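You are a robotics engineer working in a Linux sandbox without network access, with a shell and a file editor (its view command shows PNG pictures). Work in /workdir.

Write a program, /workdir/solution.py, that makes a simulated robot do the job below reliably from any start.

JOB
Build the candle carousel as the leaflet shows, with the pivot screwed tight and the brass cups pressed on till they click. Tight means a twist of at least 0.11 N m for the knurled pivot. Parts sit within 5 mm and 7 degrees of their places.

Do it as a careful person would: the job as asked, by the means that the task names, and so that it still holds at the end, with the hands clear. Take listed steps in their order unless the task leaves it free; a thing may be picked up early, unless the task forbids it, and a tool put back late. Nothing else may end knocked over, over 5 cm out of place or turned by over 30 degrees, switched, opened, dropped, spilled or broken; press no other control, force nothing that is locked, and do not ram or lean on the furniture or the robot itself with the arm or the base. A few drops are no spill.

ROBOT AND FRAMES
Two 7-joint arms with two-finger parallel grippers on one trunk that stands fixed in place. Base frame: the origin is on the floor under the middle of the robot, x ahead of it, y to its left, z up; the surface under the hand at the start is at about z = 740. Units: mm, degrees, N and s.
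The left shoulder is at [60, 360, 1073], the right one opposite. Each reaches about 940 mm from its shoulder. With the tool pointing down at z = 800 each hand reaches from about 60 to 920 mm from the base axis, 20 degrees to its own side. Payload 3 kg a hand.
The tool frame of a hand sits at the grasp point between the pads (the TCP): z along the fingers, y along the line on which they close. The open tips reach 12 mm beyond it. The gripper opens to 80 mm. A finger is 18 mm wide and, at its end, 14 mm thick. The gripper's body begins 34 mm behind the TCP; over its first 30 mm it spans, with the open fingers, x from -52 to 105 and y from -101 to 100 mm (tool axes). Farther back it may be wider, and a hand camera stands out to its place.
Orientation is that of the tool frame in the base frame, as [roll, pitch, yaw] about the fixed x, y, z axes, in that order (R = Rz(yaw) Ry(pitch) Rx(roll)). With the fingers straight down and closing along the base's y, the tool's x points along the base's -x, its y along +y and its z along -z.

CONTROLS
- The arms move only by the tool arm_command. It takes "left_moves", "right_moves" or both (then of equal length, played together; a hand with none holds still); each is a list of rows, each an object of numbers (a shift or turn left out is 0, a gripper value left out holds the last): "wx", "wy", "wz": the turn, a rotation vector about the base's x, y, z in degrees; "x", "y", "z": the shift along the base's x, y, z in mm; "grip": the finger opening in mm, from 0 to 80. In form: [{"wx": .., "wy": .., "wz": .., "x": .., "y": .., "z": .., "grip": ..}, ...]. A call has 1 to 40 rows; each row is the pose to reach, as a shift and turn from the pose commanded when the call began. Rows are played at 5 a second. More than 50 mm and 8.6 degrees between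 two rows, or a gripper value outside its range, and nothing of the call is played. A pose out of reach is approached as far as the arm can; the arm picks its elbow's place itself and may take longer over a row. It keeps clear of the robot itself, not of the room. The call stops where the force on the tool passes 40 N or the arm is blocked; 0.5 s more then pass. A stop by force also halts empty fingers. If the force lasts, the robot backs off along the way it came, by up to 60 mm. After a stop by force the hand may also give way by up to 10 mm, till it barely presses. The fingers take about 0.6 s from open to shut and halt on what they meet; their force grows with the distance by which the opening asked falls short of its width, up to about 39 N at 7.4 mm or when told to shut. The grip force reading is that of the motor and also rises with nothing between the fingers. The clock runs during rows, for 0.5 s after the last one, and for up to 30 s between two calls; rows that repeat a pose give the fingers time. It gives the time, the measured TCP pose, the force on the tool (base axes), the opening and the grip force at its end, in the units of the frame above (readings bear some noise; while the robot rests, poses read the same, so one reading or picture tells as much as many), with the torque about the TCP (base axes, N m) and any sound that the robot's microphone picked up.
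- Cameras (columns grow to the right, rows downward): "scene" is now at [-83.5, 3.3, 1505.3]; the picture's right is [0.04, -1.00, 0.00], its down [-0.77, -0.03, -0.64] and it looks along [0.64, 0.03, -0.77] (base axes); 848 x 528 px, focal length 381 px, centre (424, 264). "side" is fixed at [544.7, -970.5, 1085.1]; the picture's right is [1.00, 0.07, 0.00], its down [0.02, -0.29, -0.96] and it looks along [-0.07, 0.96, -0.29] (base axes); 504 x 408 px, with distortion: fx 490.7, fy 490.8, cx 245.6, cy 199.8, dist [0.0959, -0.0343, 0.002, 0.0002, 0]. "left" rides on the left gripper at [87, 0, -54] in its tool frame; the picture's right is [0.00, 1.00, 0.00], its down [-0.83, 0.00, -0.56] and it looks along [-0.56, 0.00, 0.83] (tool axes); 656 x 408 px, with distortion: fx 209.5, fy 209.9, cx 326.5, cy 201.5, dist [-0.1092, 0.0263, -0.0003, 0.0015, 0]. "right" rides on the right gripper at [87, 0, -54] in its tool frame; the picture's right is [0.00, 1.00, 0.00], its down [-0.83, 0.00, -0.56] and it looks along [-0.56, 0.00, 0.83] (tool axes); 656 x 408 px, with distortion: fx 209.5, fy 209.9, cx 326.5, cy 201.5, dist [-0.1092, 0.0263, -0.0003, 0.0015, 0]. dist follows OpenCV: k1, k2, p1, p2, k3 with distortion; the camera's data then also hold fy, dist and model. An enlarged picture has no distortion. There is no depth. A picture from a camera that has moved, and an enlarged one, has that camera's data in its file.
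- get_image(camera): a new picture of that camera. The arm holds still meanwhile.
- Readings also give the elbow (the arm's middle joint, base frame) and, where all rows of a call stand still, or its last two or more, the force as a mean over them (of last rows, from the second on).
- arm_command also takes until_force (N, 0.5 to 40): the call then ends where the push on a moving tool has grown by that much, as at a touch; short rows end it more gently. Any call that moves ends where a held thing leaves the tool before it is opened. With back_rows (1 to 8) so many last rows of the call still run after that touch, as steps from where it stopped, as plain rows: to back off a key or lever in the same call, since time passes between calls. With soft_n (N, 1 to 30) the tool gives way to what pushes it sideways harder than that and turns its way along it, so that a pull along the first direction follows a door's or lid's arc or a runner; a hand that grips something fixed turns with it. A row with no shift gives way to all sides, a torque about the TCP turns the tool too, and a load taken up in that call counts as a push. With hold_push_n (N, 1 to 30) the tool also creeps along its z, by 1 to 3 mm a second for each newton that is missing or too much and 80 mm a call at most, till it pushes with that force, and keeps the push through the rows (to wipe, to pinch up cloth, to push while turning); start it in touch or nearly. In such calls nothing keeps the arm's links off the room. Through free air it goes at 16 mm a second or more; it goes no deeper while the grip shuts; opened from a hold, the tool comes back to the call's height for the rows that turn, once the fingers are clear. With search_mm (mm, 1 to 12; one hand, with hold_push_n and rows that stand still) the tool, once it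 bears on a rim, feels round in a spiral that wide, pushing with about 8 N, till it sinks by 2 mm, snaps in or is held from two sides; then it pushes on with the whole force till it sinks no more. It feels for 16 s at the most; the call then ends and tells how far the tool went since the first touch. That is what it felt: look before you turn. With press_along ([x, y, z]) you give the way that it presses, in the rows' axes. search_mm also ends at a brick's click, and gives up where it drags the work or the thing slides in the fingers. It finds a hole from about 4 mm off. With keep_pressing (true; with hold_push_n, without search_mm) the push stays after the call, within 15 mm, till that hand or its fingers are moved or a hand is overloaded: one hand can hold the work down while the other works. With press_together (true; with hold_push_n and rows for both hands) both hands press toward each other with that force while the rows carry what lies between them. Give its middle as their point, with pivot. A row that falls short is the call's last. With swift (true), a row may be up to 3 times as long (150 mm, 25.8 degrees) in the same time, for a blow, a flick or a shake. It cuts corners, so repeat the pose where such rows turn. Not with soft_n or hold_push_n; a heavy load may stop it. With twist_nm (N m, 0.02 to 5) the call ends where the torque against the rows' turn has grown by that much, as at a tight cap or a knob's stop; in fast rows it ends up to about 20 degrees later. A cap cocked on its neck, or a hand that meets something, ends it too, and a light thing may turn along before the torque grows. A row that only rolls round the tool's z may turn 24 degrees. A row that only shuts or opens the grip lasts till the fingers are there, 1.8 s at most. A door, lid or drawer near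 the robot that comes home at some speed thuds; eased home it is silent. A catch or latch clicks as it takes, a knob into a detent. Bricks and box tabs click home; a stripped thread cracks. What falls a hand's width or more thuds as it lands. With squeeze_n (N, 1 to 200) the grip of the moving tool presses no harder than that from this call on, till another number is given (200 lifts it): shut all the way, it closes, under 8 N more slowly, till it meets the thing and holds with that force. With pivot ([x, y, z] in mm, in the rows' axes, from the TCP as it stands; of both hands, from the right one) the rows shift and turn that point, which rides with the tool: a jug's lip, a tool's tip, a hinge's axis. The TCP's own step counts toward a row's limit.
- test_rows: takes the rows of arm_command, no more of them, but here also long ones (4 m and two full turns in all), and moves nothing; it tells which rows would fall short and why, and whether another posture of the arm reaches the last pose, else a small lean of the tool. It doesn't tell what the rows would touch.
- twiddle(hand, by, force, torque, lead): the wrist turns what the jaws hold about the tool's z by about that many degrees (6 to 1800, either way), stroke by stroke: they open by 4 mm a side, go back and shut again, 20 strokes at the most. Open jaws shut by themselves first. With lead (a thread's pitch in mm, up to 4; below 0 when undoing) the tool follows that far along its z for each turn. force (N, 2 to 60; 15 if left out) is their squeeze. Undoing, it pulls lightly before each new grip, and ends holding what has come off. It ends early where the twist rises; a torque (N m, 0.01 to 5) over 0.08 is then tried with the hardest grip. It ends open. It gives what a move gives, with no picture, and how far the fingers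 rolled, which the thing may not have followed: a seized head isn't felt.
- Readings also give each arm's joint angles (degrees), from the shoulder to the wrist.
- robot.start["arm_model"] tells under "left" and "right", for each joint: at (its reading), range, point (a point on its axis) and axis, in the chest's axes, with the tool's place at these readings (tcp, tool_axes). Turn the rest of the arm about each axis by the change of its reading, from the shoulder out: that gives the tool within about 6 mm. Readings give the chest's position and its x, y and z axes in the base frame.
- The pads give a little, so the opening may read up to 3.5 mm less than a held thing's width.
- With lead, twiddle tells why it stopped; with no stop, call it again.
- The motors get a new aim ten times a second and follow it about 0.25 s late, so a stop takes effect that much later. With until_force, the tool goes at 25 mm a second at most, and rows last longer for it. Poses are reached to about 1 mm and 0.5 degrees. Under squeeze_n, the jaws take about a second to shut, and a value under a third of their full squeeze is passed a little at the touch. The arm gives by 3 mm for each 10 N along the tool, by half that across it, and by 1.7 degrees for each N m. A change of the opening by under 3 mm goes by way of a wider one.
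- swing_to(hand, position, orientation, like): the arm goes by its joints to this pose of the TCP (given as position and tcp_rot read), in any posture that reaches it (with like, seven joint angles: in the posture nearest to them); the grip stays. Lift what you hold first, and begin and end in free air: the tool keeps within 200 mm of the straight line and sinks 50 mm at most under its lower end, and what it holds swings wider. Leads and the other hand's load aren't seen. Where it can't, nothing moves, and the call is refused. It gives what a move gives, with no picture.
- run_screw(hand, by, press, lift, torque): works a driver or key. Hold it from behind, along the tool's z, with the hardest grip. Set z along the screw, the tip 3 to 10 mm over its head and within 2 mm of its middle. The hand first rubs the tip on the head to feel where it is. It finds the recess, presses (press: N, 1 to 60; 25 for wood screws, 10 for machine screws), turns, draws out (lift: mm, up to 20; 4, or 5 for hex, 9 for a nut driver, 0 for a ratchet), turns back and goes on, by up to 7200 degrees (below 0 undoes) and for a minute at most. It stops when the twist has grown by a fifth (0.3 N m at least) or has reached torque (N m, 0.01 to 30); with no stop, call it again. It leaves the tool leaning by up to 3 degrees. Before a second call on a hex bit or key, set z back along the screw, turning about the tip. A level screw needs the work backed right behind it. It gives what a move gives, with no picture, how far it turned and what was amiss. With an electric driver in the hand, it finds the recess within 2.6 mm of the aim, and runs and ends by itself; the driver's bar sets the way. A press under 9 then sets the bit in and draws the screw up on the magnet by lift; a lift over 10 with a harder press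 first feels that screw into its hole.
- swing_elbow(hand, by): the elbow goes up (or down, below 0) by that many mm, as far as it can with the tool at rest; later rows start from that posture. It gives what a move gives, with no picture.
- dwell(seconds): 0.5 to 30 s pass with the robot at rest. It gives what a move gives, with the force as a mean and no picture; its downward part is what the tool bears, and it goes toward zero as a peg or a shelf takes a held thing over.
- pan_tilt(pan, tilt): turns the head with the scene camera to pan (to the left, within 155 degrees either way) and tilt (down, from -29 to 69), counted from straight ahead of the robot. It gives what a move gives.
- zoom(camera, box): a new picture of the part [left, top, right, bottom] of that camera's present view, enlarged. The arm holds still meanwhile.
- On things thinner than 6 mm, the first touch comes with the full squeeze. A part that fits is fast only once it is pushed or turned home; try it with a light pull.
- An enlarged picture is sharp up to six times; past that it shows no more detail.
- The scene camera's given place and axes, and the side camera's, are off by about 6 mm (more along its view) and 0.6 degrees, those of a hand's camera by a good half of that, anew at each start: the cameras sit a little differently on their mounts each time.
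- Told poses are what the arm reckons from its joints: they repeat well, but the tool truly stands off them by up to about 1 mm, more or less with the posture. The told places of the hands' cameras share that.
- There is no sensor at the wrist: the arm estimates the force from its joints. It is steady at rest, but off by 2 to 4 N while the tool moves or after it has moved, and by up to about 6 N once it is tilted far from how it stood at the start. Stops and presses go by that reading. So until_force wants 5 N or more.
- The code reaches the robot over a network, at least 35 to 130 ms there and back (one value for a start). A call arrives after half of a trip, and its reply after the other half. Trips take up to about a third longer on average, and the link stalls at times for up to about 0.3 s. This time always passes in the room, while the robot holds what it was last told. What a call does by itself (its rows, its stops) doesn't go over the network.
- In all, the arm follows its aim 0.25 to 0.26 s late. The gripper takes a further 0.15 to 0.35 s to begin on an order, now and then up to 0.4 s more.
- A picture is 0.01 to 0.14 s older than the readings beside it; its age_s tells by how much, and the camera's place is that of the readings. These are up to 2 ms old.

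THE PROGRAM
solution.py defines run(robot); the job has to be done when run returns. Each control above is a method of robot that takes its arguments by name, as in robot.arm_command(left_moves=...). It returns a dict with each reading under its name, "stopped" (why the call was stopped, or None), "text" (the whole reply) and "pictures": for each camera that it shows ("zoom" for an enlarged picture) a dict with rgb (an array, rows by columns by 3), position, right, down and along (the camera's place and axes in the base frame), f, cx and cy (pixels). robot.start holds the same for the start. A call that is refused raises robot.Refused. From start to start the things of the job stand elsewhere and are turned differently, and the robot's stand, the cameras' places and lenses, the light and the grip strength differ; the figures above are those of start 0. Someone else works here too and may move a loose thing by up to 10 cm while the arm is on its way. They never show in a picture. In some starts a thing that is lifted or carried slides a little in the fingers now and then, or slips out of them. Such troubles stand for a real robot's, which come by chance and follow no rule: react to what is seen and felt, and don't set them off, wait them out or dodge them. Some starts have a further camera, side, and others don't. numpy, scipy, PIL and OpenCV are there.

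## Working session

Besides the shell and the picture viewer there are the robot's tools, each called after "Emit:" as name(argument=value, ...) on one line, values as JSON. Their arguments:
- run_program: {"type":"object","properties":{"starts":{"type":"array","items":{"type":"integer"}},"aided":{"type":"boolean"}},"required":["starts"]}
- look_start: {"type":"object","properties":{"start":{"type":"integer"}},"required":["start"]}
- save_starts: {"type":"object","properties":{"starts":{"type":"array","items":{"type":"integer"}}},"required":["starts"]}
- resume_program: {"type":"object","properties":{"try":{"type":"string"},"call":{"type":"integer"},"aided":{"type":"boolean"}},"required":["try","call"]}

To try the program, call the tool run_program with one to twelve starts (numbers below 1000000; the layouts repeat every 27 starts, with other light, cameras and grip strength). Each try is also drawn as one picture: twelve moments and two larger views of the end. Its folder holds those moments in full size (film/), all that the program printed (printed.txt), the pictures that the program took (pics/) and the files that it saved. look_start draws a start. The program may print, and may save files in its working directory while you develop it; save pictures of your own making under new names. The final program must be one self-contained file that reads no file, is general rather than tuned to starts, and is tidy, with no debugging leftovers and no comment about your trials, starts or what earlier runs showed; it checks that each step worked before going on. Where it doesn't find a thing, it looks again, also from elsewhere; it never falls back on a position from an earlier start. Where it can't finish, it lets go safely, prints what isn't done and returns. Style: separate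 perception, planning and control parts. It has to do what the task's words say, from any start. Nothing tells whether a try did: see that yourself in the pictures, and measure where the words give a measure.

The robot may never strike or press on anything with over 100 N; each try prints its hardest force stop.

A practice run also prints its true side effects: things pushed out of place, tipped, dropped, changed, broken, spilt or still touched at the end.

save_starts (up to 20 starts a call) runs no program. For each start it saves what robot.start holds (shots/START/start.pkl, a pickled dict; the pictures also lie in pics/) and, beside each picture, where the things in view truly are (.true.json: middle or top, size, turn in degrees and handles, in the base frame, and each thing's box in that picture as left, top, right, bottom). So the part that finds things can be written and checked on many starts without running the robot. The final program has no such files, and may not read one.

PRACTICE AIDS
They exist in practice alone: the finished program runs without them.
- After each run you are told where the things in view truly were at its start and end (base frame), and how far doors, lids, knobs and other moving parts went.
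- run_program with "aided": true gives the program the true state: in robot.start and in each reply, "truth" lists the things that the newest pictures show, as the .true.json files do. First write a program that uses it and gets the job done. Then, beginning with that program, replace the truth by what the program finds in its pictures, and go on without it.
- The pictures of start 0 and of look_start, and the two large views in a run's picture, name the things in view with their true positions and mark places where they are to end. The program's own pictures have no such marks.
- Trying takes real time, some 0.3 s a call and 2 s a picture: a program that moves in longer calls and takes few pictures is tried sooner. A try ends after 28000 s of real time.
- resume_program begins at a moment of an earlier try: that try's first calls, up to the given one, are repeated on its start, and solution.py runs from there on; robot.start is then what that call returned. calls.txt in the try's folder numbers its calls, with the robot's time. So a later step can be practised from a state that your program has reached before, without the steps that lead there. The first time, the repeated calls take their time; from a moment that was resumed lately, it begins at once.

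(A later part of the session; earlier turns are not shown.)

```bash
cd /workdir; cat dev/src/b_kit.py dev/src/c_vision.py
```

```text
# ======================================================================================
# Shapes of the kit and of the hand. A part's z points up when it is built in, and its
# origin is the point that comes to rest on its seat.
# ======================================================================================

BASE_HEIGHT, TRAY_HEIGHT = 18.0, 9.0
PEGS = ring(83, 0, 4, first=45)
FIGURE_HOLES = ring(35, 9, 3, first=90)
VANE_HOLES = ring(19, 16, 6)
RACK_HOLES = np.array([(-165 + 52 * i, 305.3, 3.6) for i in range(6)], float)
STANDS = np.array([(75, -190 - 70 * i, -2) for i in range(3)], float)


def vane_blade():
    outline = [(34.2, 6), (86.1, 21.95), (95, 16.95), (98, 0)]
    plate = [(x, side * y, z) for x, y in outline for side in (1, -1) for z in (-0.85, 0.85)]
    return Solid(moved(shift(4.25 * Z) @ turn(28 * X), plate), "pink")


def hub_marks(z, normal):
    squares = [ring(8.1 / np.sqrt(2), z, 4, hole[:2], heading(hole) + 45) for hole in VANE_HOLES]
    return [Mark(points, normal, "walnut") for points in squares + [ring(5.1, z, 24)]]


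BASE = Shape("base", [lathe([(108.5, -BASE_HEIGHT), (109.9, -16.5), (109.9, -3), (106.9, 0)], "walnut", sides=96),
                      lathe([(3, 0), (3, 10.5), (1.9, 11.6)], "steel", sides=16)]
             + [lathe([(2.9, 0), (2.9, 4.2), (1.6, 5.5)], "brass", peg[:2], 16) for peg in PEGS])
TRAY = Shape("tray", [box((-195, 125), (-430, 430), (-BASE_HEIGHT - TRAY_HEIGHT, -BASE_HEIGHT), "pine")])
RACK = Shape("rack", [box((-180, 110), (293.5, 317.4), (-BASE_HEIGHT, 3.6), "white"),
                      box((-180, 110), (337, 341), (-BASE_HEIGHT, 3.6), "white")],
             [Mark(ring(5, hole[2], 4, hole[:2], 45), Z, "white") for hole in RACK_HOLES])
STAND = Shape("stand", [lathe([(13, -16), (13, -0.7), (12.3, 0)], "white")], [Mark(ring(3.55, 0, 16), Z, "white")])
LEAFLET = Shape("leaflet", [Solid([(x + back, y, z) for x, z in ((0, 0), (140, 262))
                                   for y in (-210, 210) for back in (0, 3)], "white")])

CUP = Shape("cup", [lathe([(12, 0), (12, 7.4)], "brass"),
                    lathe([(12, 7.3), (21.5, 8), (23.25, 17.4), (22.8, 18)], "brass")])
PIVOT = Shape("pivot", [lathe([(12, 0), (12.9, 2), (12.9, 14), (12, 16)], "brass"),
                        lathe([(3, 16), (3, 71), (0.5, 78)], "steel", sides=16)])
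TEALIGHT = Shape("tealight", [lathe([(18, 0), (18.9, 1), (18.9, 15.7)], "tin")],
                 [Mark(ring(18.7, 15.8, 32), Z, "pink", hole=False), Mark(ring(17.6, 0, 32), -Z, "pink", hole=False)])
TURNTABLE = Shape("turntable", [lathe([(49.3, 0), (50, 0.7), (50, 8.2), (49.3, 9)], "pine", sides=64),
                                lathe([(7.9, 9), (7.9, 124)], "pine", sides=24),
                                lathe([(7.9, 123.6), (10.9, 127.5), (10.9, 128)], "pine", sides=24),
                                lathe([(3.95, 128), (3.95, 146.8), (2.7, 148)], "pine", sides=16)],
                  [Mark(ring(3.4, 8.1, 16, hole[:2]), Z, "pine") for hole in FIGURE_HOLES])
CACTUS = Shape("cactus", [lathe([(2, -8), (3, -7), (3, 0)], "pine", sides=16),
                          lathe([(7.35, 0), (9.45, 12.2)], "clay", sides=24),
                          lathe([(6.9, 12), (8.25, 18), (8.25, 36.7), (6.3, 42), (1, 43.5)], "green", sides=20)])
HUB = Shape("hub", [lathe([(27.2, 0), (28, 0.8), (28, 15.2), (27.2, 16)], "walnut", sides=48)],
            hub_marks(16, Z) + hub_marks(0, -Z))
VANE = Shape("vane", [box((-2.8, 2.8), (-2.8, 2.8), (-14, 0), "pink"),
                      box((-4.8, 36.8), (-3.9, 3.9), (0, 8.5), "pink"), vane_blade()])


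def finger(side, opening):
    """One finger's pad, tip, slant and root, in the tool frame."""
    def piece(stuff, *levels):
        return Solid([(sign * half, side * (opening / 2 + y), z)
                      for z, half, *ys in levels for y in ys for sign in (1, -1)], stuff)
    tip = (-5.5, 8.7), (8.6, 8.7), (10.7, 7.5), (12, 5)
    return [piece("rubber", *[(*level, 0.05, 9.2) for level in tip]),
            piece("grey", *[(*level, 9.2, 14.4) for level in tip]),
            piece("grey", (-5.5, 8.7, 7.65, 15.65), (-22.5, 10.35, 17.55, 25.3)),
            piece("grey", (-22.5, 10.35, 17.55, 25.3), (-42, 10.35, 17.55, 25.3)),
            piece(None, (-19.5, 10.5, 14.5, 20.5), (-31, 10.5, 8, 20.5), (-42, 10.5, 8, 20.5))]


@functools.lru_cache(maxsize=64)
def hand_shape(opening):
    palm = Solid([(sx * x, sy * y, z) for z, x, y in ((-35, 17, 96), (-42, 21, 102), (-75, 27, 103), (-128, 33, 103))
                  for sx in (1, -1) for sy in (1, -1)])
    return Shape("hand", finger(1, opening) + finger(-1, opening) + [palm])
# ======================================================================================
# Perception: pictures, and fitting shapes to their edges
# ======================================================================================

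ANY = (-9, 9)
COLOURS = {  # ranges of log(red / green), log(green / blue) and log(brightness)
    "pink": ((0.24, 1.0), (-0.5, -0.06), (3.2, 9)),
    "brass": ((0.0, 0.95), (0.72, 9), (2.8, 9)),
    "walnut": ((0.2, 0.85), (0.12, 0.8), (2.8, 9)),
    "pine": ((0.08, 0.62), (0.2, 0.95), (3.3, 9)),
    "clay": ((0.4, 1.4), (0.15, 1.1), (2.8, 9)),
    "green": ((-2, -0.3), (0.3, 1.5), ANY),
    "mint": ((-0.42, -0.07), (0.0, 0.27), (3.6, 9)),
    "mat": ((-0.14, 0.1), (-0.25, 0.0), (3.4, 9)),
    "white": ((-0.08, 0.12), (-0.08, 0.1), (4.3, 9)),
    "steel": ((-0.25, 0.25), (-0.2, 0.25), ANY),
    "grey": ((-0.15, 0.2), (-0.15, 0.12), (4.0, 9)),
    "tin": (ANY, ANY, ANY),
    "rubber": ((-0.25, 0.25), (-0.25, 0.25), (-9, 4.2)),
}


def likeness(rgb, stuff):
    """From 0 to 1: how well colours agree with a material."""
    logs = np.log(rgb + np.float32(6))
    values = logs[..., 0] - logs[..., 1], logs[..., 1] - logs[..., 2], logs.max(-1)
    inside = np.min([np.minimum(v - low, high - v) for v, (low, high) in zip(values, COLOURS[stuff])], axis=0)
    return np.clip(0.5 + inside / 0.08, 0, 1)


@dataclass(eq=False)
class Standpoint:
    """A camera's pose (x right, y down, z along) and how far off it may be (mm, degrees)."""
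    pose: np.ndarray
    slack: tuple = (0.01, 0.001)


class View:
    """A picture without distortion; `screens` are the bodies that may hide things in it."""

    def __init__(self, picture, standpoint, balance=(1, 1, 1), screens=()):
        self.rgb = cv2.GaussianBlur(picture["rgb"].astype(np.float32) * np.float32(balance), (0, 0), 0.6)
        self.f, self.middle = picture["f"], np.array([picture["cx"], picture["cy"]]) - 0.5
        self.size = np.array(self.rgb.shape[1::-1])
        self.standpoint, self.screens = standpoint, list(screens)

    @property
    def eye(self):
        return self.standpoint.pose[:3, 3]

    def local(self, points):
        return (points - self.eye) @ self.standpoint.pose[:3, :3]

    def pixels(self, points):
        q = self.local(points)
        return q[..., :2] / np.maximum(q[..., 2:], 1) * self.f + self.middle

    def rays(self, pixels):
        flat = (np.asarray(pixels, float) - self.middle) / self.f
        return np.concatenate([flat, np.ones_like(flat[..., :1])], -1) @ self.standpoint.pose[:3, :3].T

    def on_level(self, pixels, z):
        rays = self.rays(pixels)
        return self.eye + rays * (z - self.eye[2]) / np.minimum(rays[..., 2:], -1e-3)

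    def scale(self, point):
        """Pixels for each mm at a point."""
        return self.f / max(self.local(point)[2], 20)

    def contains(self, pixels, margin=0):
        return ((pixels >= margin) & (pixels <= self.size - 1 - margin)).all(-1)

    def colours(self, pixels):
        grid = np.float32(pixels).reshape(len(pixels), -1, 2)
        found = cv2.remap(self.rgb, grid, None, cv2.INTER_LINEAR, borderMode=cv2.BORDER_REPLICATE)
        return found.reshape(*np.shape(pixels)[:-1], 3)

    def depth(self, bodies, pixels):
        rays = self.rays(pixels)
        return np.min([np.full(len(rays), np.inf)] + [body.entry(self.eye, rays) for body in bodies], axis=0)


@dataclass(eq=False)
class Edges:
    """Points on a body's visible edges, with the picture's direction out of its material."""
    points: np.ndarray
    pixels: np.ndarray
    normals: np.ndarray
    stuffs: np.ndarray
    offsets: np.ndarray = None    # how far along the normal the picture shows the edge
    weights: np.ndarray = None    # and how clearly


def expected_edges(body, view, others=(), most=260):
    """Where the body's outline and marks should show."""
    eye = moved(inverse(body.pose), view.eye)
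    lines = [(*solid.outline(eye), solid.centre, solid.stuff, 1, True) for solid in body.shape.solids if solid.stuff]
    lines += [(mark.points, np.roll(mark.points, 1, 0), mark.points.mean(0), mark.stuff, -1 if mark.hole else 1, False)
              for mark in body.shape.marks if unit(eye - mark.points[0]) @ mark.normal > 0.25]
    line = np.repeat(np.arange(len(lines)), [len(entry[0]) for entry in lines])
    starts, ends, centres, stuffs, signs, outlines = zip(*lines)
    starts, ends = moved(body.pose, np.vstack(starts)), moved(body.pose, np.vstack(ends))
    along = view.pixels(ends) - view.pixels(starts)
    lengths = np.minimum(norm(along, axis=1), 3000) + 1e-9
    run = np.cumsum(lengths)
    marks = np.arange(1, run[-1], 2.0)
    edge = np.searchsorted(run, marks)
    points = ends[edge] + (starts[edge] - ends[edge]) * ((run[edge] - marks) / lengths[edge])[:, None]
    pixels = view.pixels(points)
    keep = np.flatnonzero(view.contains(pixels, 4) & (view.local(points)[:, 2] > 10))
    keep = keep[np.linspace(0, len(keep) - 1, min(most, len(keep))).astype(int)]
    points, pixels, edge = points[keep], pixels[keep], edge[keep]
    line = line[edge]
    normals = along[edge][:, ::-1] * [1, -1] / (norm(along[edge], axis=1, keepdims=True) + 1e-9)
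    outward = pixels - view.pixels(moved(body.pose, np.array(centres)))[line]
    normals *= (np.sign((normals * outward).sum(1)) * np.array(signs)[line])[:, None]
    depth = view.local(points)[:, 2]
    own = view.depth([body], pixels + 2.5 * normals)
    seen = np.where(np.array(outlines)[line], own > depth + 2, own > depth - 4)
    screens = [other for other in (*view.screens, *others) if other is not body]
    both_sides = view.depth(screens, np.vstack([pixels + 3 * normals, pixels - 3 * normals]))
    seen &= both_sides.reshape(2, -1).min(0) > depth - 1
    return Edges(points[seen], pixels[seen], normals[seen], np.array(stuffs)[line][seen])


def measure_edges(edges, view, reach):
    """Looks up to `reach` pixels to each side for the step from the material to what is behind it."""
    stride = max(1.0, reach / 20)
    count = int(np.ceil(reach / stride)) + 4
    at = np.arange(-count, count + 1) * stride
    line = edges.pixels[:, None] + at[:, None] * edges.normals[:, None]
    across = edges.normals[:, None, ::-1] * [1, -1]
    profile = (view.colours(line) + view.colours(line + across) + view.colours(line - across)) / 3
    step = (profile[:, 4:-2] + profile[:, 5:-1] / 2 - profile[:, 2:-4] - profile[:, 1:-5] / 2) / 4
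    strength = norm(step, axis=2) + 1.5 * norm(step - step.mean(2, keepdims=True), axis=2)
    like = np.zeros(profile.shape[:2])
    for stuff in set(edges.stuffs):
        like[edges.stuffs == stuff] = likeness(profile[edges.stuffs == stuff], stuff)
    inner, outer = np.maximum(like[:, :-8], like[:, 2:-6]), np.minimum(like[:, 8:], like[:, 7:-1])
    before, peak, after = strength[:, :-2], strength[:, 1:-1], strength[:, 2:]
    clear = (peak >= before) * (peak >= after) * peak ** 2 / (peak ** 2 + 30) * (0.15 + 0.85 * inner) * (1 - 0.65 * outer)
    best = (clear * peak ** 0.25 * np.exp(-0.5 * (at[4:-4] / reach) ** 2)).argmax(1)
    row = np.arange(len(best))
    before, peak, after = before[row, best], peak[row, best], after[row, best]
    fine = np.clip((after - before) / (2 * (2 * peak - before - after) + 1e-6), -0.5, 0.5)
    edges.offsets, edges.weights = at[4:-4][best] + stride * fine, clear[row, best]
    return edges


def doubt(mm, degrees, axes=np.eye(3)):
    """The weight of a pose that is known to so many mm and degrees along the given axes."""
    rotate = np.kron(np.eye(2), axes)
    spread = np.r_[np.broadcast_to(mm, 3), np.broadcast_to(degrees, 3)]
    return rotate @ np.diag(1.0 / spread ** 2) @ rotate.T


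def fit(bodies, views, reach=3.0, priors=None):
    """Moves the bodies, and the standpoints within their slack, till the edges match the pictures.

    The poses must be right to about `reach` mm. Returns the covariance of the bodies' shifts
    and turns about their origins.
    """
    standpoints = list({id(view.standpoint): view.standpoint for view in views}.values())
    movers = [*bodies, *standpoints]
    priors = [*(priors or [doubt(30, 40)] * len(bodies)), *(doubt(*s.slack) for s in standpoints)]
    prior = np.zeros((6 * len(movers),) * 2)
    for i, block in enumerate(priors):
        prior[6 * i:6 * i + 6, 6 * i:6 * i + 6] = block
    first = [mover.pose for mover in movers]
    information = prior
    for mm in [reach * 0.6 ** i for i in range(12) if reach * 0.6 ** i > 0.55] + [0.5, 0.4]:
        slopes, offsets, weights, widths = [], [], [], []
        for view, (i, body) in itertools.product(views, enumerate(bodies)):
            edges = expected_edges(body, view, bodies)
            if len(edges.points) < 8:
                continue
            scale = view.scale(edges.points.mean(0))
            measure_edges(edges, view, max(2.5, mm * scale))
            q = view.local(edges.points)
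            pull = np.c_[edges.normals, -(edges.normals * q[:, :2]).sum(1) / q[:, 2]] * view.f / q[:, 2:]
            pull = pull @ view.standpoint.pose[:3, :3].T
            slope = np.zeros((len(q), len(prior)))
            for k, sign in ((i, 1), (movers.index(view.standpoint), -1)):
                lever = np.radians(np.cross(edges.points - movers[k].pose[:3, 3], pull))
                slope[:, 6 * k:6 * k + 6] = sign * np.c_[pull, lever]
            noise = np.hypot(0.35, 0.1 * scale)
            slopes.append(slope)
            offsets.append(edges.offsets)
            weights.append(edges.weights / noise ** 2 * min(0.3, 30 / len(q)))
            widths.append(np.full(len(q), max(1.5 * noise, 0.3 * mm * scale)))
        if not slopes:
            break
        slope, offset, weight, width = map(np.concatenate, (slopes, offsets, weights, widths))
        strayed = np.concatenate([np.r_[m.pose[:3, 3] - p[:3, 3], turn_of(m.pose @ inverse(p))]
                                  for m, p in zip(movers, first)])
        damping = np.diag(np.tile([1, 1, 1, 0.2, 0.2, 0.2], len(movers))) * 0.3 / max(mm, 1) ** 0.5
        change = np.zeros(len(prior))
        for widen in (3, 1.5, 1, 1):
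            trust = weight / (1 + ((offset - slope @ change) / (1.5 * widen * width)) ** 2) ** 2
            information = (slope.T * trust) @ slope + prior
            change = np.linalg.solve(information + damping, slope.T @ (trust * offset) - prior @ strayed)
        for mover, delta in zip(movers, change.reshape(-1, 6)):
            mover.pose = shift(delta[:3]) @ turn(delta[3:], mover.pose[:3, 3]) @ mover.pose
    return np.linalg.inv(information)[:6 * len(bodies), :6 * len(bodies)]


def agreement(body, views, others=()):
    """The share of the body's expected edges that the pictures show, and how many were expected."""
    found = expected = 0
    for view in views:
        edges = expected_edges(body, view, others)
        if len(edges.points) >= 8:
            limit = max(1.0, 0.5 * view.scale(body.centre))
            measure_edges(edges, view, 2.5 * limit)
            found += (np.clip(edges.weights / 0.25, 0, 1) ** 2 * (abs(edges.offsets) < limit)).sum()
            expected += len(edges.points)
    return found / max(expected, 1), expected


def told_pose(picture):
    u, _, vt = np.linalg.svd(np.c_[picture["right"], picture["down"], picture["along"]])
    return frame(u @ vt, picture["position"])


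def tool_pose(reading, side):
    rotation = Rotation.from_euler("xyz", reading[side + "_tcp_rot"], degrees=True).as_matrix()
    return frame(rotation, reading[side + "_position"])
```

```bash
cd /workdir; cat dev/src/e_kin.py dev/src/g_ctrl.py dev/build.py dev/dv.py dev/ex.py; cat solution.py
```

```text
# ======================================================================================
# Planning: kinematics
# ======================================================================================

class Kinematics:
    """One arm's joints, from the model that the robot gives at the start."""
    STRETCHED = 42.0   # the elbow's bend below which the arm is too near its full stretch

    def __init__(self, model, chest):
        self.home = np.array(model["at"])
        self.low, self.high = np.array(model["range"]).T
        self.low[3] = self.STRETCHED - 10
        self.points = moved(chest, model["point"])
        self.axes = np.array([unit(chest[:3, :3] @ axis) for axis in model["axis"]])
        self.tool = chest @ frame(np.array(model["tool_axes"]).T, model["tcp"])
        self.skews = np.array([np.cross(np.eye(3), axis) for axis in self.axes])

    def forward(self, joints):
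        """The tool's pose, and a point and the direction of each joint's axis."""
        a = np.radians(joints - self.home)[:, None, None]
        links = np.tile(np.eye(4), (7, 1, 1))
        links[:, :3, :3] += np.sin(a) * self.skews + (1 - np.cos(a)) * (self.skews @ self.skews)
        links[:, :3, 3] = self.points - np.einsum("nij,nj->ni", links[:, :3, :3], self.points)
        for i in range(1, 7):
            links[i] = links[i - 1] @ links[i]
        points = np.einsum("nij,nj->ni", links[:, :3, :3], self.points) + links[:, :3, 3]
        return links[6] @ self.tool, points, np.einsum("nij,nj->ni", links[:, :3, :3], self.axes)
# ======================================================================================
# Control: the arms and the cameras
# ======================================================================================

SIDES = "left", "right"
ROW_SECONDS = 0.2


class Arm:
    """One arm: its readings, the pose that it was last told, and its moves."""

    def __init__(self, rig, side):
        self.rig, self.side = rig, side
        reading = rig.reading
        chest = frame(np.array(reading["chest axes"]).T, reading["chest position"])
        self.kinematics = Kinematics(reading["arm_model"][side], chest)
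        self.aim = self.pose

    @property
    def pose(self):
        return tool_pose(self.rig.reading, self.side)

    @property
    def opening(self):
        return self.rig.reading[self.side + "_grip_width"]

    @property
    def force(self):
        return np.array(self.rig.reading[self.side + "_ft_force"])

    @property
    def joints(self):
        return np.array(self.rig.reading[self.side + "_joint angles"])

    def rows(self, poses, grip=None):
        rows = []
        for pose in poses:
            values = np.r_[pose[:3, 3] - self.aim[:3, 3], turn_of(pose @ inverse(self.aim))]
            rows.append(dict(zip(("x", "y", "z", "wx", "wy", "wz"), values.round(3).tolist())))
            if grip is not None:
                rows[-1]["grip"] = float(np.clip(grip, 0, 80))
        return {self.side + "_moves": rows}

    def play(self, poses, grip=None, **options):
        """Plays one row for each pose and returns the last reply."""
        for first in range(0, len(poses), 40):
            part = poses[first:first + 40]
            reply = self.rig.call("arm_command", **self.rows(part, grip), **options)
            if reply["stopped"] or "out of reach" in reply["text"] or "hold_push_n" in options:
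                self.aim = self.pose
                break
            self.aim = part[-1]
        return reply

    def glide(self, pose, speed=200, rest=0, **options):
        """Goes straight to a pose at so many mm a second, and stays there for `rest` rows."""
        degrees = min(8.0, 1 + speed / 15)
        return self.play(steps(self.aim, pose, speed * ROW_SECONDS, degrees) + [pose] * rest, **options)

    def grip(self, opening, **options):
        return self.play([self.aim], opening, **options)


class Rig:
    """The robot with its two arms and its cameras."""

    def __init__(self, robot):
        self.robot = robot
        self.reading = {key: value for key, value in robot.start.items() if key != "pictures"}
        self.arms = {side: Arm(self, side) for side in SIDES}
        self.lenses = {name: robot.start["pictures"][name] for name in ("scene", *SIDES)}
        self.mounts = {side: inverse(arm.pose) @ told_pose(self.lenses[side]) for side, arm in self.arms.items()}
        self.corrections = {name: np.eye(4) for name in self.lenses}
        self.balances = {name: np.ones(3) for name in self.lenses}

    def call(self, name, **arguments):
        reply = getattr(self.robot, name)(**arguments)
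        self.reading.update({key: value for key, value in reply.items() if key in self.reading})
        return reply

    def camera_pose(self, name):
        told = self.arms[name].pose @ self.mounts[name] if name in SIDES else told_pose(self.lenses[name])
        return told @ self.corrections[name]

    def look(self, name, points, slack=(0.01, 0.001), screens=()):
        """An enlarged view that holds the points, or None if the camera doesn't face them."""
        lens = self.lenses[name]
        q = moved(inverse(self.camera_pose(name)), points)
        q = q[q[:, 2] > 0.4 * norm(q, axis=1)]
        if not len(q):
            return None
        matrix = np.array([[lens["f"], 0, lens["cx"]], [0, lens.get("fy", lens["f"]), lens["cy"]], [0, 0, 1]])
        distortion = np.array(lens.get("dist", np.zeros(5)), float)
        pixels = cv2.projectPoints(q, np.zeros(3), np.zeros(3), matrix, distortion)[0][:, 0]
        size = np.array(lens["rgb"].shape[1::-1])
        low, high = np.clip(pixels.min(0), 0, size), np.clip(pixels.max(0), 0, size)
        if (high - low).min() < 1:
            return None
        half = np.minimum(np.maximum((high - low) / 2 + 5, size / 12), size / 2)
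        middle = np.clip((low + high) / 2, half, size - half)
        picture = self.call("zoom", camera=name, box=np.r_[middle - half, middle + half].round(1).tolist())["pictures"]["zoom"]
        hands = [Body(hand_shape(round(arm.opening)), arm.pose) for arm in self.arms.values()]
        standpoint = Standpoint(told_pose(picture) @ self.corrections[name], slack)
        return View(picture, standpoint, self.balances[name], [*hands, *screens])

    def calibrate_hand(self, side):
        """Finds where the hand's camera truly sits, from how it sees its own fingers."""
        arm = self.arms[side]
        hand = Body(hand_shape(arm.opening), arm.pose)
        views = [self.look(side, moved(arm.pose, box((-20, 20), ys, (-36, 20)).points))
                 for ys in ((-75, 75), (-75, -30), (30, 75))]
        standpoint = Standpoint(views[0].standpoint.pose, (5, 0.4))
        before = standpoint.pose
        hand.pose = before @ inverse(self.mounts[side] @ self.corrections[side])
        for view in views:
            view.standpoint, view.screens = standpoint, []
        tries = []
        for offset in [(0, 0, 0), *itertools.product((-3.5, 3.5), (-3.5, 3.5), (-6, 6))]:
            standpoint.pose = before @ shift(offset)
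            fit([hand], views[:1], 5, [doubt(0.01, 0.001)])
            tries.append((agreement(hand, views[:1])[0], standpoint.pose))
        standpoint.pose = max(tries, key=lambda entry: entry[0])[1]
        fit([hand], views, 1, [doubt(0.01, 0.001)])
        self.corrections[side] = self.corrections[side] @ inverse(before) @ standpoint.pose
        return agreement(hand, views)[0]
import glob,sys
def source(): return '\n\n'.join(open(f).read().rstrip('\n')+'\n' for f in sorted(glob.glob('/workdir/dev/src/*.py')))
open('/workdir/dev/sol.py','w').write(source())
import os; os.environ['OPENBLAS_NUM_THREADS']='1'
from sol import *
import pickle,time
from rect import grid,load
np.set_printoptions(precision=2,suppress=True,linewidth=170)
def overlay(view,bodies,size=(480,320),crop=True,found=True):
    pts=np.vstack([view.pixels(b.points) for b in bodies]) if bodies else np.zeros((1,2))
    lo=np.clip(pts.min(0)-15,0,view.size-20); hi=np.clip(pts.max(0)+15,lo+20,view.size)
    if not crop or not bodies: lo=np.zeros(2);hi=view.size
    s=min(size[0]/(hi-lo)[0],size[1]/(hi-lo)[1]); lo=(lo+hi)/2-np.array(size)/2/s
    im=cv2.warpAffine(np.clip(view.rgb,0,255).astype(np.uint8),np.array([[s,0,-lo[0]*s],[0,s,-lo[1]*s]]),size,flags=cv2.INTER_LINEAR)
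    for b in bodies:
        e=expected_edges(b,view,bodies)
        if len(e.points)<2: continue
        lim=max(1,.5*view.scale(b.centre)); measure_edges(e,view,2.5*lim)
        for p,o,w in zip(e.pixels,e.offsets,e.weights):
            q=np.round((p-lo)*s).astype(int)
            cv2.rectangle(im,tuple(map(int,q)),tuple(map(int,q+[1,0])),(0,255,0) if abs(o)<lim and w>.18 else (0,0,255),-1)
    return im
def ps(T): return f"{T[:3,3].round(2)} tilt {angle_between(T[:3,2],Z):.1f} yaw {heading(T[:3,0]):.1f}"
def shapefit(build,p0,cases,iters=4,reach=1.0,prior=2.0,wide=2):
    """cases: list of (bodies, views, priors); p0: dict; build(p)-> list of shapes"""
    from scipy.spatial import cKDTree
    from types import SimpleNamespace as NS
    names=list(p0); p0=np.array(list(p0.values()),float); p=p0.copy(); n=len(p)
    B=lambda p:{s.name:s for s in build(NS(**dict(zip(names,p))))}
    firsts={}
    for it in range(iters):
        sh=B(p); alts=[B(p+.1*e) for e in np.eye(n)]
        allp=lambda s:np.vstack([s.points]+[m.points for m in s.marks])
        H=np.eye(n)/prior**2; g=-(p-p0)/prior**2; back=[]
        for bodies,views,priors in cases:
            sps=list({id(v.standpoint):v.standpoint for v in views}.values()); movers=bodies+sps
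            N=n+6*len(movers); A=np.zeros((N,N)); b=np.zeros(N)
            for k,(m,P) in enumerate(zip(movers,(priors or [doubt(30,40)]*len(bodies))+[doubt(*s.slack) for s in sps])):
                f=firsts.setdefault(id(m),m.pose); sl=slice(n+6*k,n+6*k+6); A[sl,sl]+=P; b[sl]-=P@np.r_[m.pose[:3,3]-f[:3,3],turn_of(m.pose@inverse(f))]
            for body in bodies: body.shape=sh.get(body.shape.name,body.shape)
            for v in views:
              for i,body in enumerate(bodies):
                e=expected_edges(body,v,bodies,most=600)
                if len(e.points)<8: continue
                sc=v.scale(e.points.mean(0)); measure_edges(e,v,max(3,reach*sc*(2 if it<wide else .7)))
                v2=View.__new__(View); v2.__dict__.update(v.__dict__); v2.screens=[]; v2.depth=lambda b,px:np.full(len(px),np.inf)
                def res(b):
                    a=expected_edges(b,v2,most=5000); d,i=cKDTree(np.c_[a.points*sc,a.normals*8]).query(np.c_[e.points*sc,e.normals*8])
                    return np.where(d<5+.4*sc,((a.pixels[i]-e.pixels)*a.normals[i]).sum(1),0)
                J=np.zeros((len(e.points),N)); nm=body.shape.name
                if nm in sh:
                    r0=res(body)
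                    for k,a in enumerate(alts):
                        if not np.array_equal(allp(a[nm]),allp(sh[nm])): J[:,k]=np.clip((res(Body(a[nm],body.pose))-r0)/.1,-2*sc,2*sc)
                q=v.local(e.points); pull=np.c_[e.normals,-(e.normals*q[:,:2]).sum(1)/q[:,2]]*v.f/q[:,2:]@v.standpoint.pose[:3,:3].T
                for k,sg in((i,1),(movers.index(v.standpoint),-1)):
                    J[:,n+6*k:n+6*k+6]=sg*np.c_[pull,np.radians(np.cross(e.points-movers[k].pose[:3,3],pull))]
                noise=np.hypot(.35,.07*sc)
                w=e.weights/noise**2/(1+(e.offsets/(noise*(10 if it<wide else 3)))**2)**2*.2
                A+=(J.T*w)@J; b+=J.T@(w*e.offsets)
            Ai=np.linalg.inv(A[n:,n:]); K=A[:n,n:]@Ai
            H+=A[:n,:n]-K@A[n:,:n]; g+=b[:n]-K@b[n:]; back.append((movers,Ai,A[n:,:n],b[n:]))
        dp=np.linalg.solve(H,g); p+=dp
        for movers,Ai,C,b in back:
            for m,d in zip(movers,(Ai@(b-C@dp)).reshape(-1,6)): m.pose=shift(d[:3])@turn(d[3:],m.pose[:3,3])@m.pose
    print('  '.join(f'{k}={v:.2f}({s:.2f})' for k,v,s in zip(names,p,np.sqrt(np.diag(np.linalg.inv(H))))))
    sh=B(p)
    for bodies,_,_ in cases:
        for b in bodies: b.shape=sh.get(b.shape.name,b.shape)
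from dv import *
from PIL import Image
DOWN=frame(np.diag([-1.,1,-1]))
def TP(p,yaw=0,pitch=0): return shift(p)@turn(yaw*Z)@turn(pitch*Y)@DOWN
class XRig(Rig):
    n=0
    def call(self,name,**a):
        r=Rig.call(self,name,**a); self.n+=1
        if name not in('zoom','test_rows'):
            h=a.get('hand') or ('left' if 'left_moves' in a else 'right' if 'right_moves' in a else self.h); self.h=h
            ex=[l for l in r['text'].split('\n') if not l.startswith(('left_','right_','time','chest','head','left joints','right joints','stops so'))]
            o={k:v for k,v in a.items() if 'moves' not in k}
            if ex or o or self.loud: print(f"#{self.n} {r['time']} {name[:3]} {o or ''} {np.array(r[h+'_position'])} F{np.array(r[h+'_ft_force'])} Tz{r[h+'_torque'][2]} w{r[h+'_grip_width']}",' | '.join(ex).replace('(the readings are from after the stop); the commanded pose is now the measured one',''))
        return r
    loud=False
    def truth(self,name): return [(t['centre'],t['yaw'],t['tilt']) for t in self.reading['truth'] if t['name'].endswith(name)]
    def tb(self,name,shape): return [Body(shape,shift(c)@turn(y*Z)@shift(-shape.centre)) for c,y,t in self.truth(name)]
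    def setup(self):
        self.ims=[]
        if self.reading['time']>1:
            self.mounts,self.corrections,self.base=pickle.load(open('/tmp/excal.pkl','rb')); return
        for s in SIDES: print(s,self.calibrate_hand(s),self.corrections[s][:3,3],turn_of(self.corrections[s]))
        self.park('left');self.park('right')
        self.base=Body(BASE,shift([583,40,767])); tt=self.tb('turntable',TURNTABLE)[0]
        v=self.look('scene',np.vstack([self.base.points,tt.points]),(8,.6)); T=v.standpoint.pose
        fit([self.base,tt],[v],14,[doubt(.01,.01),doubt(.5,.5)]); self.corrections['scene']=inverse(T)@v.standpoint.pose
        pickle.dump((self.mounts,self.corrections,self.base),open('/tmp/excal.pkl','wb'))
    def park(self,s):
        a=self.arms[s]; a.glide(frame(a.aim[:3,:3],[*a.aim[:2,3],1080])); a.glide(TP([380,380 if s=='left' else -380,1100]),rest=2)
    def see(self,cams,bodies,reach=3,priors=None,pts=None,scr=()):
        pts=np.vstack([b.points for b in bodies]) if pts is None else pts
        vs=[self.look(c,pts,(.01,.001) if i==0 else (1.5,.1),scr) for i,c in enumerate(cams)]; vs=[v for v in vs if v]
        C=fit(bodies,vs,reach,priors)
        print('  see',[(b.shape.name,ps(b.pose),[f'{a:.2f}/{n}' for v in vs for a,n in [agreement(b,[v],bodies)]]) for b in bodies],np.sqrt(np.diag(C))[:6])
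        self.ims+= [overlay(v,bodies,crop=False) for v in vs]; grid(self.ims[-16:],'dbg.png',4)
    def pick(self,s,b,G,op,back=45,squeeze=200):
        a=self.arms[s]; T=G(b); z=max(a.aim[2,3],950)
        a.glide(frame(a.aim[:3,:3],[*a.aim[:2,3],z]),grip=op); a.glide(frame(T[:3,:3],[*T[:2,3],z])); a.glide(shift(back*Z)@T,rest=4)
        self.see([s],[b],4,[doubt([5,5,1],[3,3,10])]); T=G(b)
        a.glide(T,50,rest=2); a.grip(0,squeeze_n=squeeze); a.held=inverse(a.pose)@b.pose
        a.glide(shift(50*Z)@T,60,rest=3); b.pose=a.pose@a.held; self.see([s],[b],2,[doubt(2,4)]); a.held=inverse(a.pose)@b.pose
    def carry(self,s,b,goal,z):
        a=self.arms[s]; T=goal@inverse(a.held)
        a.glide(frame(a.aim[:3,:3],[*a.aim[:2,3],z])); a.glide(frame(T[:3,:3],[*T[:2,3],z])); a.glide(shift(10*Z)@T,100); a.glide(T,25,rest=4); b.pose=a.pose@a.held
    def upright(self,b,p,yaw=0): return shift(p)@turn(yaw*Z)@turn(swing(b.pose[:3,2],Z))@frame(b.pose[:3,:3])
def mk(robot):
    if 'arm_model' not in robot.start or not robot.start.get('pictures'):
        s=pickle.load(open('/workdir/shots/0/start.pkl','rb')); robot.start.setdefault('arm_model',s['arm_model']); robot.start['pictures']=s['pictures']
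    r=XRig(robot); r.setup(); return r
import sys; sys.path.insert(0,'/workdir/dev')
from ex import *
def run(robot):
    r=mk(robot); a=r.arms['right']; base=r.base
    cup=Body(CUP,shift([582,-191,749]))
    r.pick('right',cup,lambda b:TP(b.pose[:3,3]+19*Z,90),58)
    peg=PEGS[2]
    r.carry('right',cup,r.upright(cup,moved(base.pose,peg)+25*Z,-90),880)
    r.see(['right','scene'],[cup,base],2,[doubt(1,2),doubt(1.5,.2)]); a.held=inverse(a.pose)@cup.pose
    T=r.upright(cup,moved(base.pose,peg))@inverse(a.held); print('goal',T[:3,3])
    a.glide(shift(7*Z)@T,30,rest=3); r.loud=True
    for z in(5,3,1,-1,-3,-5,-7,-9): a.glide(shift(z*Z)@T,5,rest=1)
    a.glide(shift(1.5*Z)@T,10,rest=1); a.glide(T,10); a.grip(58); r.loud=False; a.glide(shift(60*Z)@T,100,rest=3); cup.pose=T@a.held
    r.see(['right'],[cup,base],2,[doubt(2,4),doubt(1.5,.2)])
    r.park('right')
    a=r.arms['left']; pv=r.tb('pivot',PIVOT)[0]
    r.pick('left',pv,lambda b:TP(b.pose[:3,3]+52*Z,0),30)
    r.carry('left',pv,r.upright(pv,base.pose[:3,3]+30*Z),900)
    r.see(['left','scene'],[pv,base],2,[doubt(1,2),doubt(1.5,.2)],scr=[cup]); a.held=inverse(a.pose)@pv.pose; print(a.held)
    T=r.upright(pv,base.pose[:3,3])@inverse(a.held); print('goal',T[:3,3])
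    a.glide(shift(14*Z)@T,30,rest=3); r.loud=True
    for z in(12,10,8,7): a.glide(shift(z*Z)@T,5,rest=1)
    for k in range(3):
        r.call('twiddle',hand='left',by=720,force=30,torque=0.14,lead=1.0); print(r.truth('pivot'))
```

```bash
cd /workdir; ls runs/009_start0 runs/009_start0/pics | head -50; cat runs/009_start0/printed.txt | cut -c1-400
```

```text
runs/009_start0:
calls.txt
dbg.png
film
film.png
pics
printed.txt
solution.py

runs/009_start0/pics:
000_left.json
000_left.png
000_right.json
000_right.png
000_scene.json
000_scene.png
000_side.json
000_side.png
001_zoom.json
001_zoom.png
002_zoom.json
002_zoom.png
003_zoom.json
003_zoom.png
004_zoom.json
004_zoom.png
005_zoom.json
005_zoom.png
006_zoom.json
006_zoom.png
012_zoom.json
012_zoom.png
017_zoom.json
017_zoom.png
022_zoom.json
022_zoom.png
028_zoom.json
028_zoom.png
029_zoom.json
029_zoom.png
046_zoom.json
046_zoom.png
054_zoom.json
054_zoom.png
059_zoom.json
059_zoom.png
066_zoom.json
066_zoom.png
067_zoom.json
067_zoom.png
left 0.8679088891811549 [-0.25 -1.25  3.87] [0.06 0.22 0.06]
right 0.9088088566982843 [-2.44  5.3   2.16] [-0.04 -0.41  0.18]
  see [('cup', '[ 577.64 -189.02  747.12] tilt 6.0 yaw 3.3', ['0.80/170'])] [0.07 0.28 0.29 0.37 0.39 1.57]
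#17 19.0 arm {'squeeze_n': 200} [ 577.4 -189.5  766.3] F[-0.1  0.2  0.5] Tz0.03 w45.4 
  see [('cup', '[ 576.62 -186.99  796.34] tilt 0.5 yaw 3.3', ['0.61/146'])] [0.06 0.29 0.2  0.45 0.26 1.82]
  see [('cup', '[521.36 -19.64 792.06] tilt 3.7 yaw -86.7', ['0.82/148', '0.32/84']), ('base', '[583.03  40.58 767.69] tilt 0.1 yaw -0.0', ['0.86/195', '0.89/143'])] [0.31 0.07 0.2  0.29 0.34 1.32]
goal [525.32 -18.73 786.71]
#27 32.8 arm  [525.6 -18.8 791.6] F[1.  0.5 0.1] Tz-0.03 w45.4 
#28 34.0 arm  [525.5 -18.7 790.2] F[1.  0.4 0.1] Tz-0.07 w45.4 
#29 35.2 arm  [525.7 -18.8 789.6] F[-0.3  0.1  5.1] Tz-0.07 w45.4 
#30 36.4 arm  [525.9 -18.6 789.6] F[-1.9 -1.2  9.4] Tz-0.09 w45.4 
#31 37.6 arm  [526.2 -18.4 789.5] F[-0.3 -1.6 13.2] Tz-0.1 w45.4 
#32 38.8 arm  [527.  -18.8 784.1] F[4.6 0.5 5.6] Tz0.01 w45.4 
#33 40.0 arm  [528.  -18.5 783.5] F[5.  0.5 8.3] Tz0.03 w45.4 heard: snap
#34 41.3 arm  [528.1 -18.4 783.4] F[ 4.7 -1.  10.9] Tz0.04 w45.1 
#35 43.3 arm  [525.3 -19.5 787. ] F[-0.3 -1.6 -3.3] Tz-0.03 w45.1 
#36 44.1 arm  [525.1 -18.9 786.2] F[-0.1 -1.  -2.6] Tz-0.03 w45.1 
#37 45.6 arm  [525.3 -19.1 787. ] F[0.4 0.2 0.5] Tz0.04 w58.3 
  see [('cup', '[521.93 -19.58 766.1 ] tilt 2.9 yaw -84.8', ['0.64/170']), ('base', '[581.14  39.89 767.2 ] tilt 0.3 yaw 0.0', ['0.55/209'])] [0.35 0.12 0.39 0.62 0.8  1.88]
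  see [('pivot', '[454.37 291.07 748.92] tilt 0.9 yaw 132.3', ['0.77/237'])] [0.38 0.08 0.54 0.13 0.43 4.26]
#47 62.7 arm {'squeeze_n': 200} [454.6 290.8 800.7] F[ 0.8 -1.5  0.1] Tz-0.01 w5.5 
  see [('pivot', '[453.47 290.6  799.21] tilt 2.1 yaw 132.7', ['0.74/189'])] [0.31 0.08 0.31 0.15 0.95 3.26]
  see [('pivot', '[582.13  40.12 797.29] tilt 0.2 yaw 133.1', ['0.85/158', '0.28/143']), ('base', '[579.87  38.72 767.27] tilt 0.0 yaw 0.1', ['0.99/207', '0.92/208'])] [0.32 0.1  0.35 0.11 1.12 1.86]
[[ 0.68  0.73 -0.04  0.26]
 [ 0.73 -0.68 -0.    0.02]
 [-0.03 -0.03 -1.   51.44]
 [ 0.    0.    0.    1.  ]]
goal [578.16  38.73 818.68]
#57 76.9 arm  [578.1  38.8 830.7] F[ 0.7 -0.4 -0.2] Tz0.09 w5.5 
#58 78.1 arm  [578.   38.8 828.7] F[ 1.4 -0.5 -0.7] Tz0.08 w5.5 
#59 79.3 arm  [578.1  38.9 827.1] F[ 0.3 -0.2 -2.5] Tz0.05 w5.5 
#60 80.3 arm  [578.2  38.8 825.7] F[ 1.3 -2.6 -1.3] Tz0.05 w5.5 
#61 140.2 twi {'hand': 'left', 'by': 720, 'force': 30, 'torque': 0.14, 'lead': 1.0} [578.7  40.  824.6] F[ 0.6 -1.3 -0.8] Tz0.02 w12.5 fingers rolled: 596.0 | strokes: 9
[([579.0, 40.0, 809.0], 151.0, 0)]
#62 190.9 twi {'hand': 'left', 'by': 720, 'force': 30, 'torque': 0.14, 'lead': 1.0} [579.6  40.5 822.8] F[ 1.9 -0.9 -2. ] Tz-0.04 w12.7 fingers rolled: 720.0 | strokes: 5
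[([580.0, 41.0, 807.0], 139.0, 0)]
#63 232.3 twi {'hand': 'left', 'by': 720, 'force': 30, 'torque': 0.14, 'lead': 1.0} [580.1  42.  823. ] F[ 0.3 -0.1 -2.8] Tz0.12 w12.2 fingers rolled: 281.0 | strokes: 4 | stopped: the twist at the wrist rose to the torque asked for
[([581.0, 42.0, 806.0], -114.0, 0)]
```

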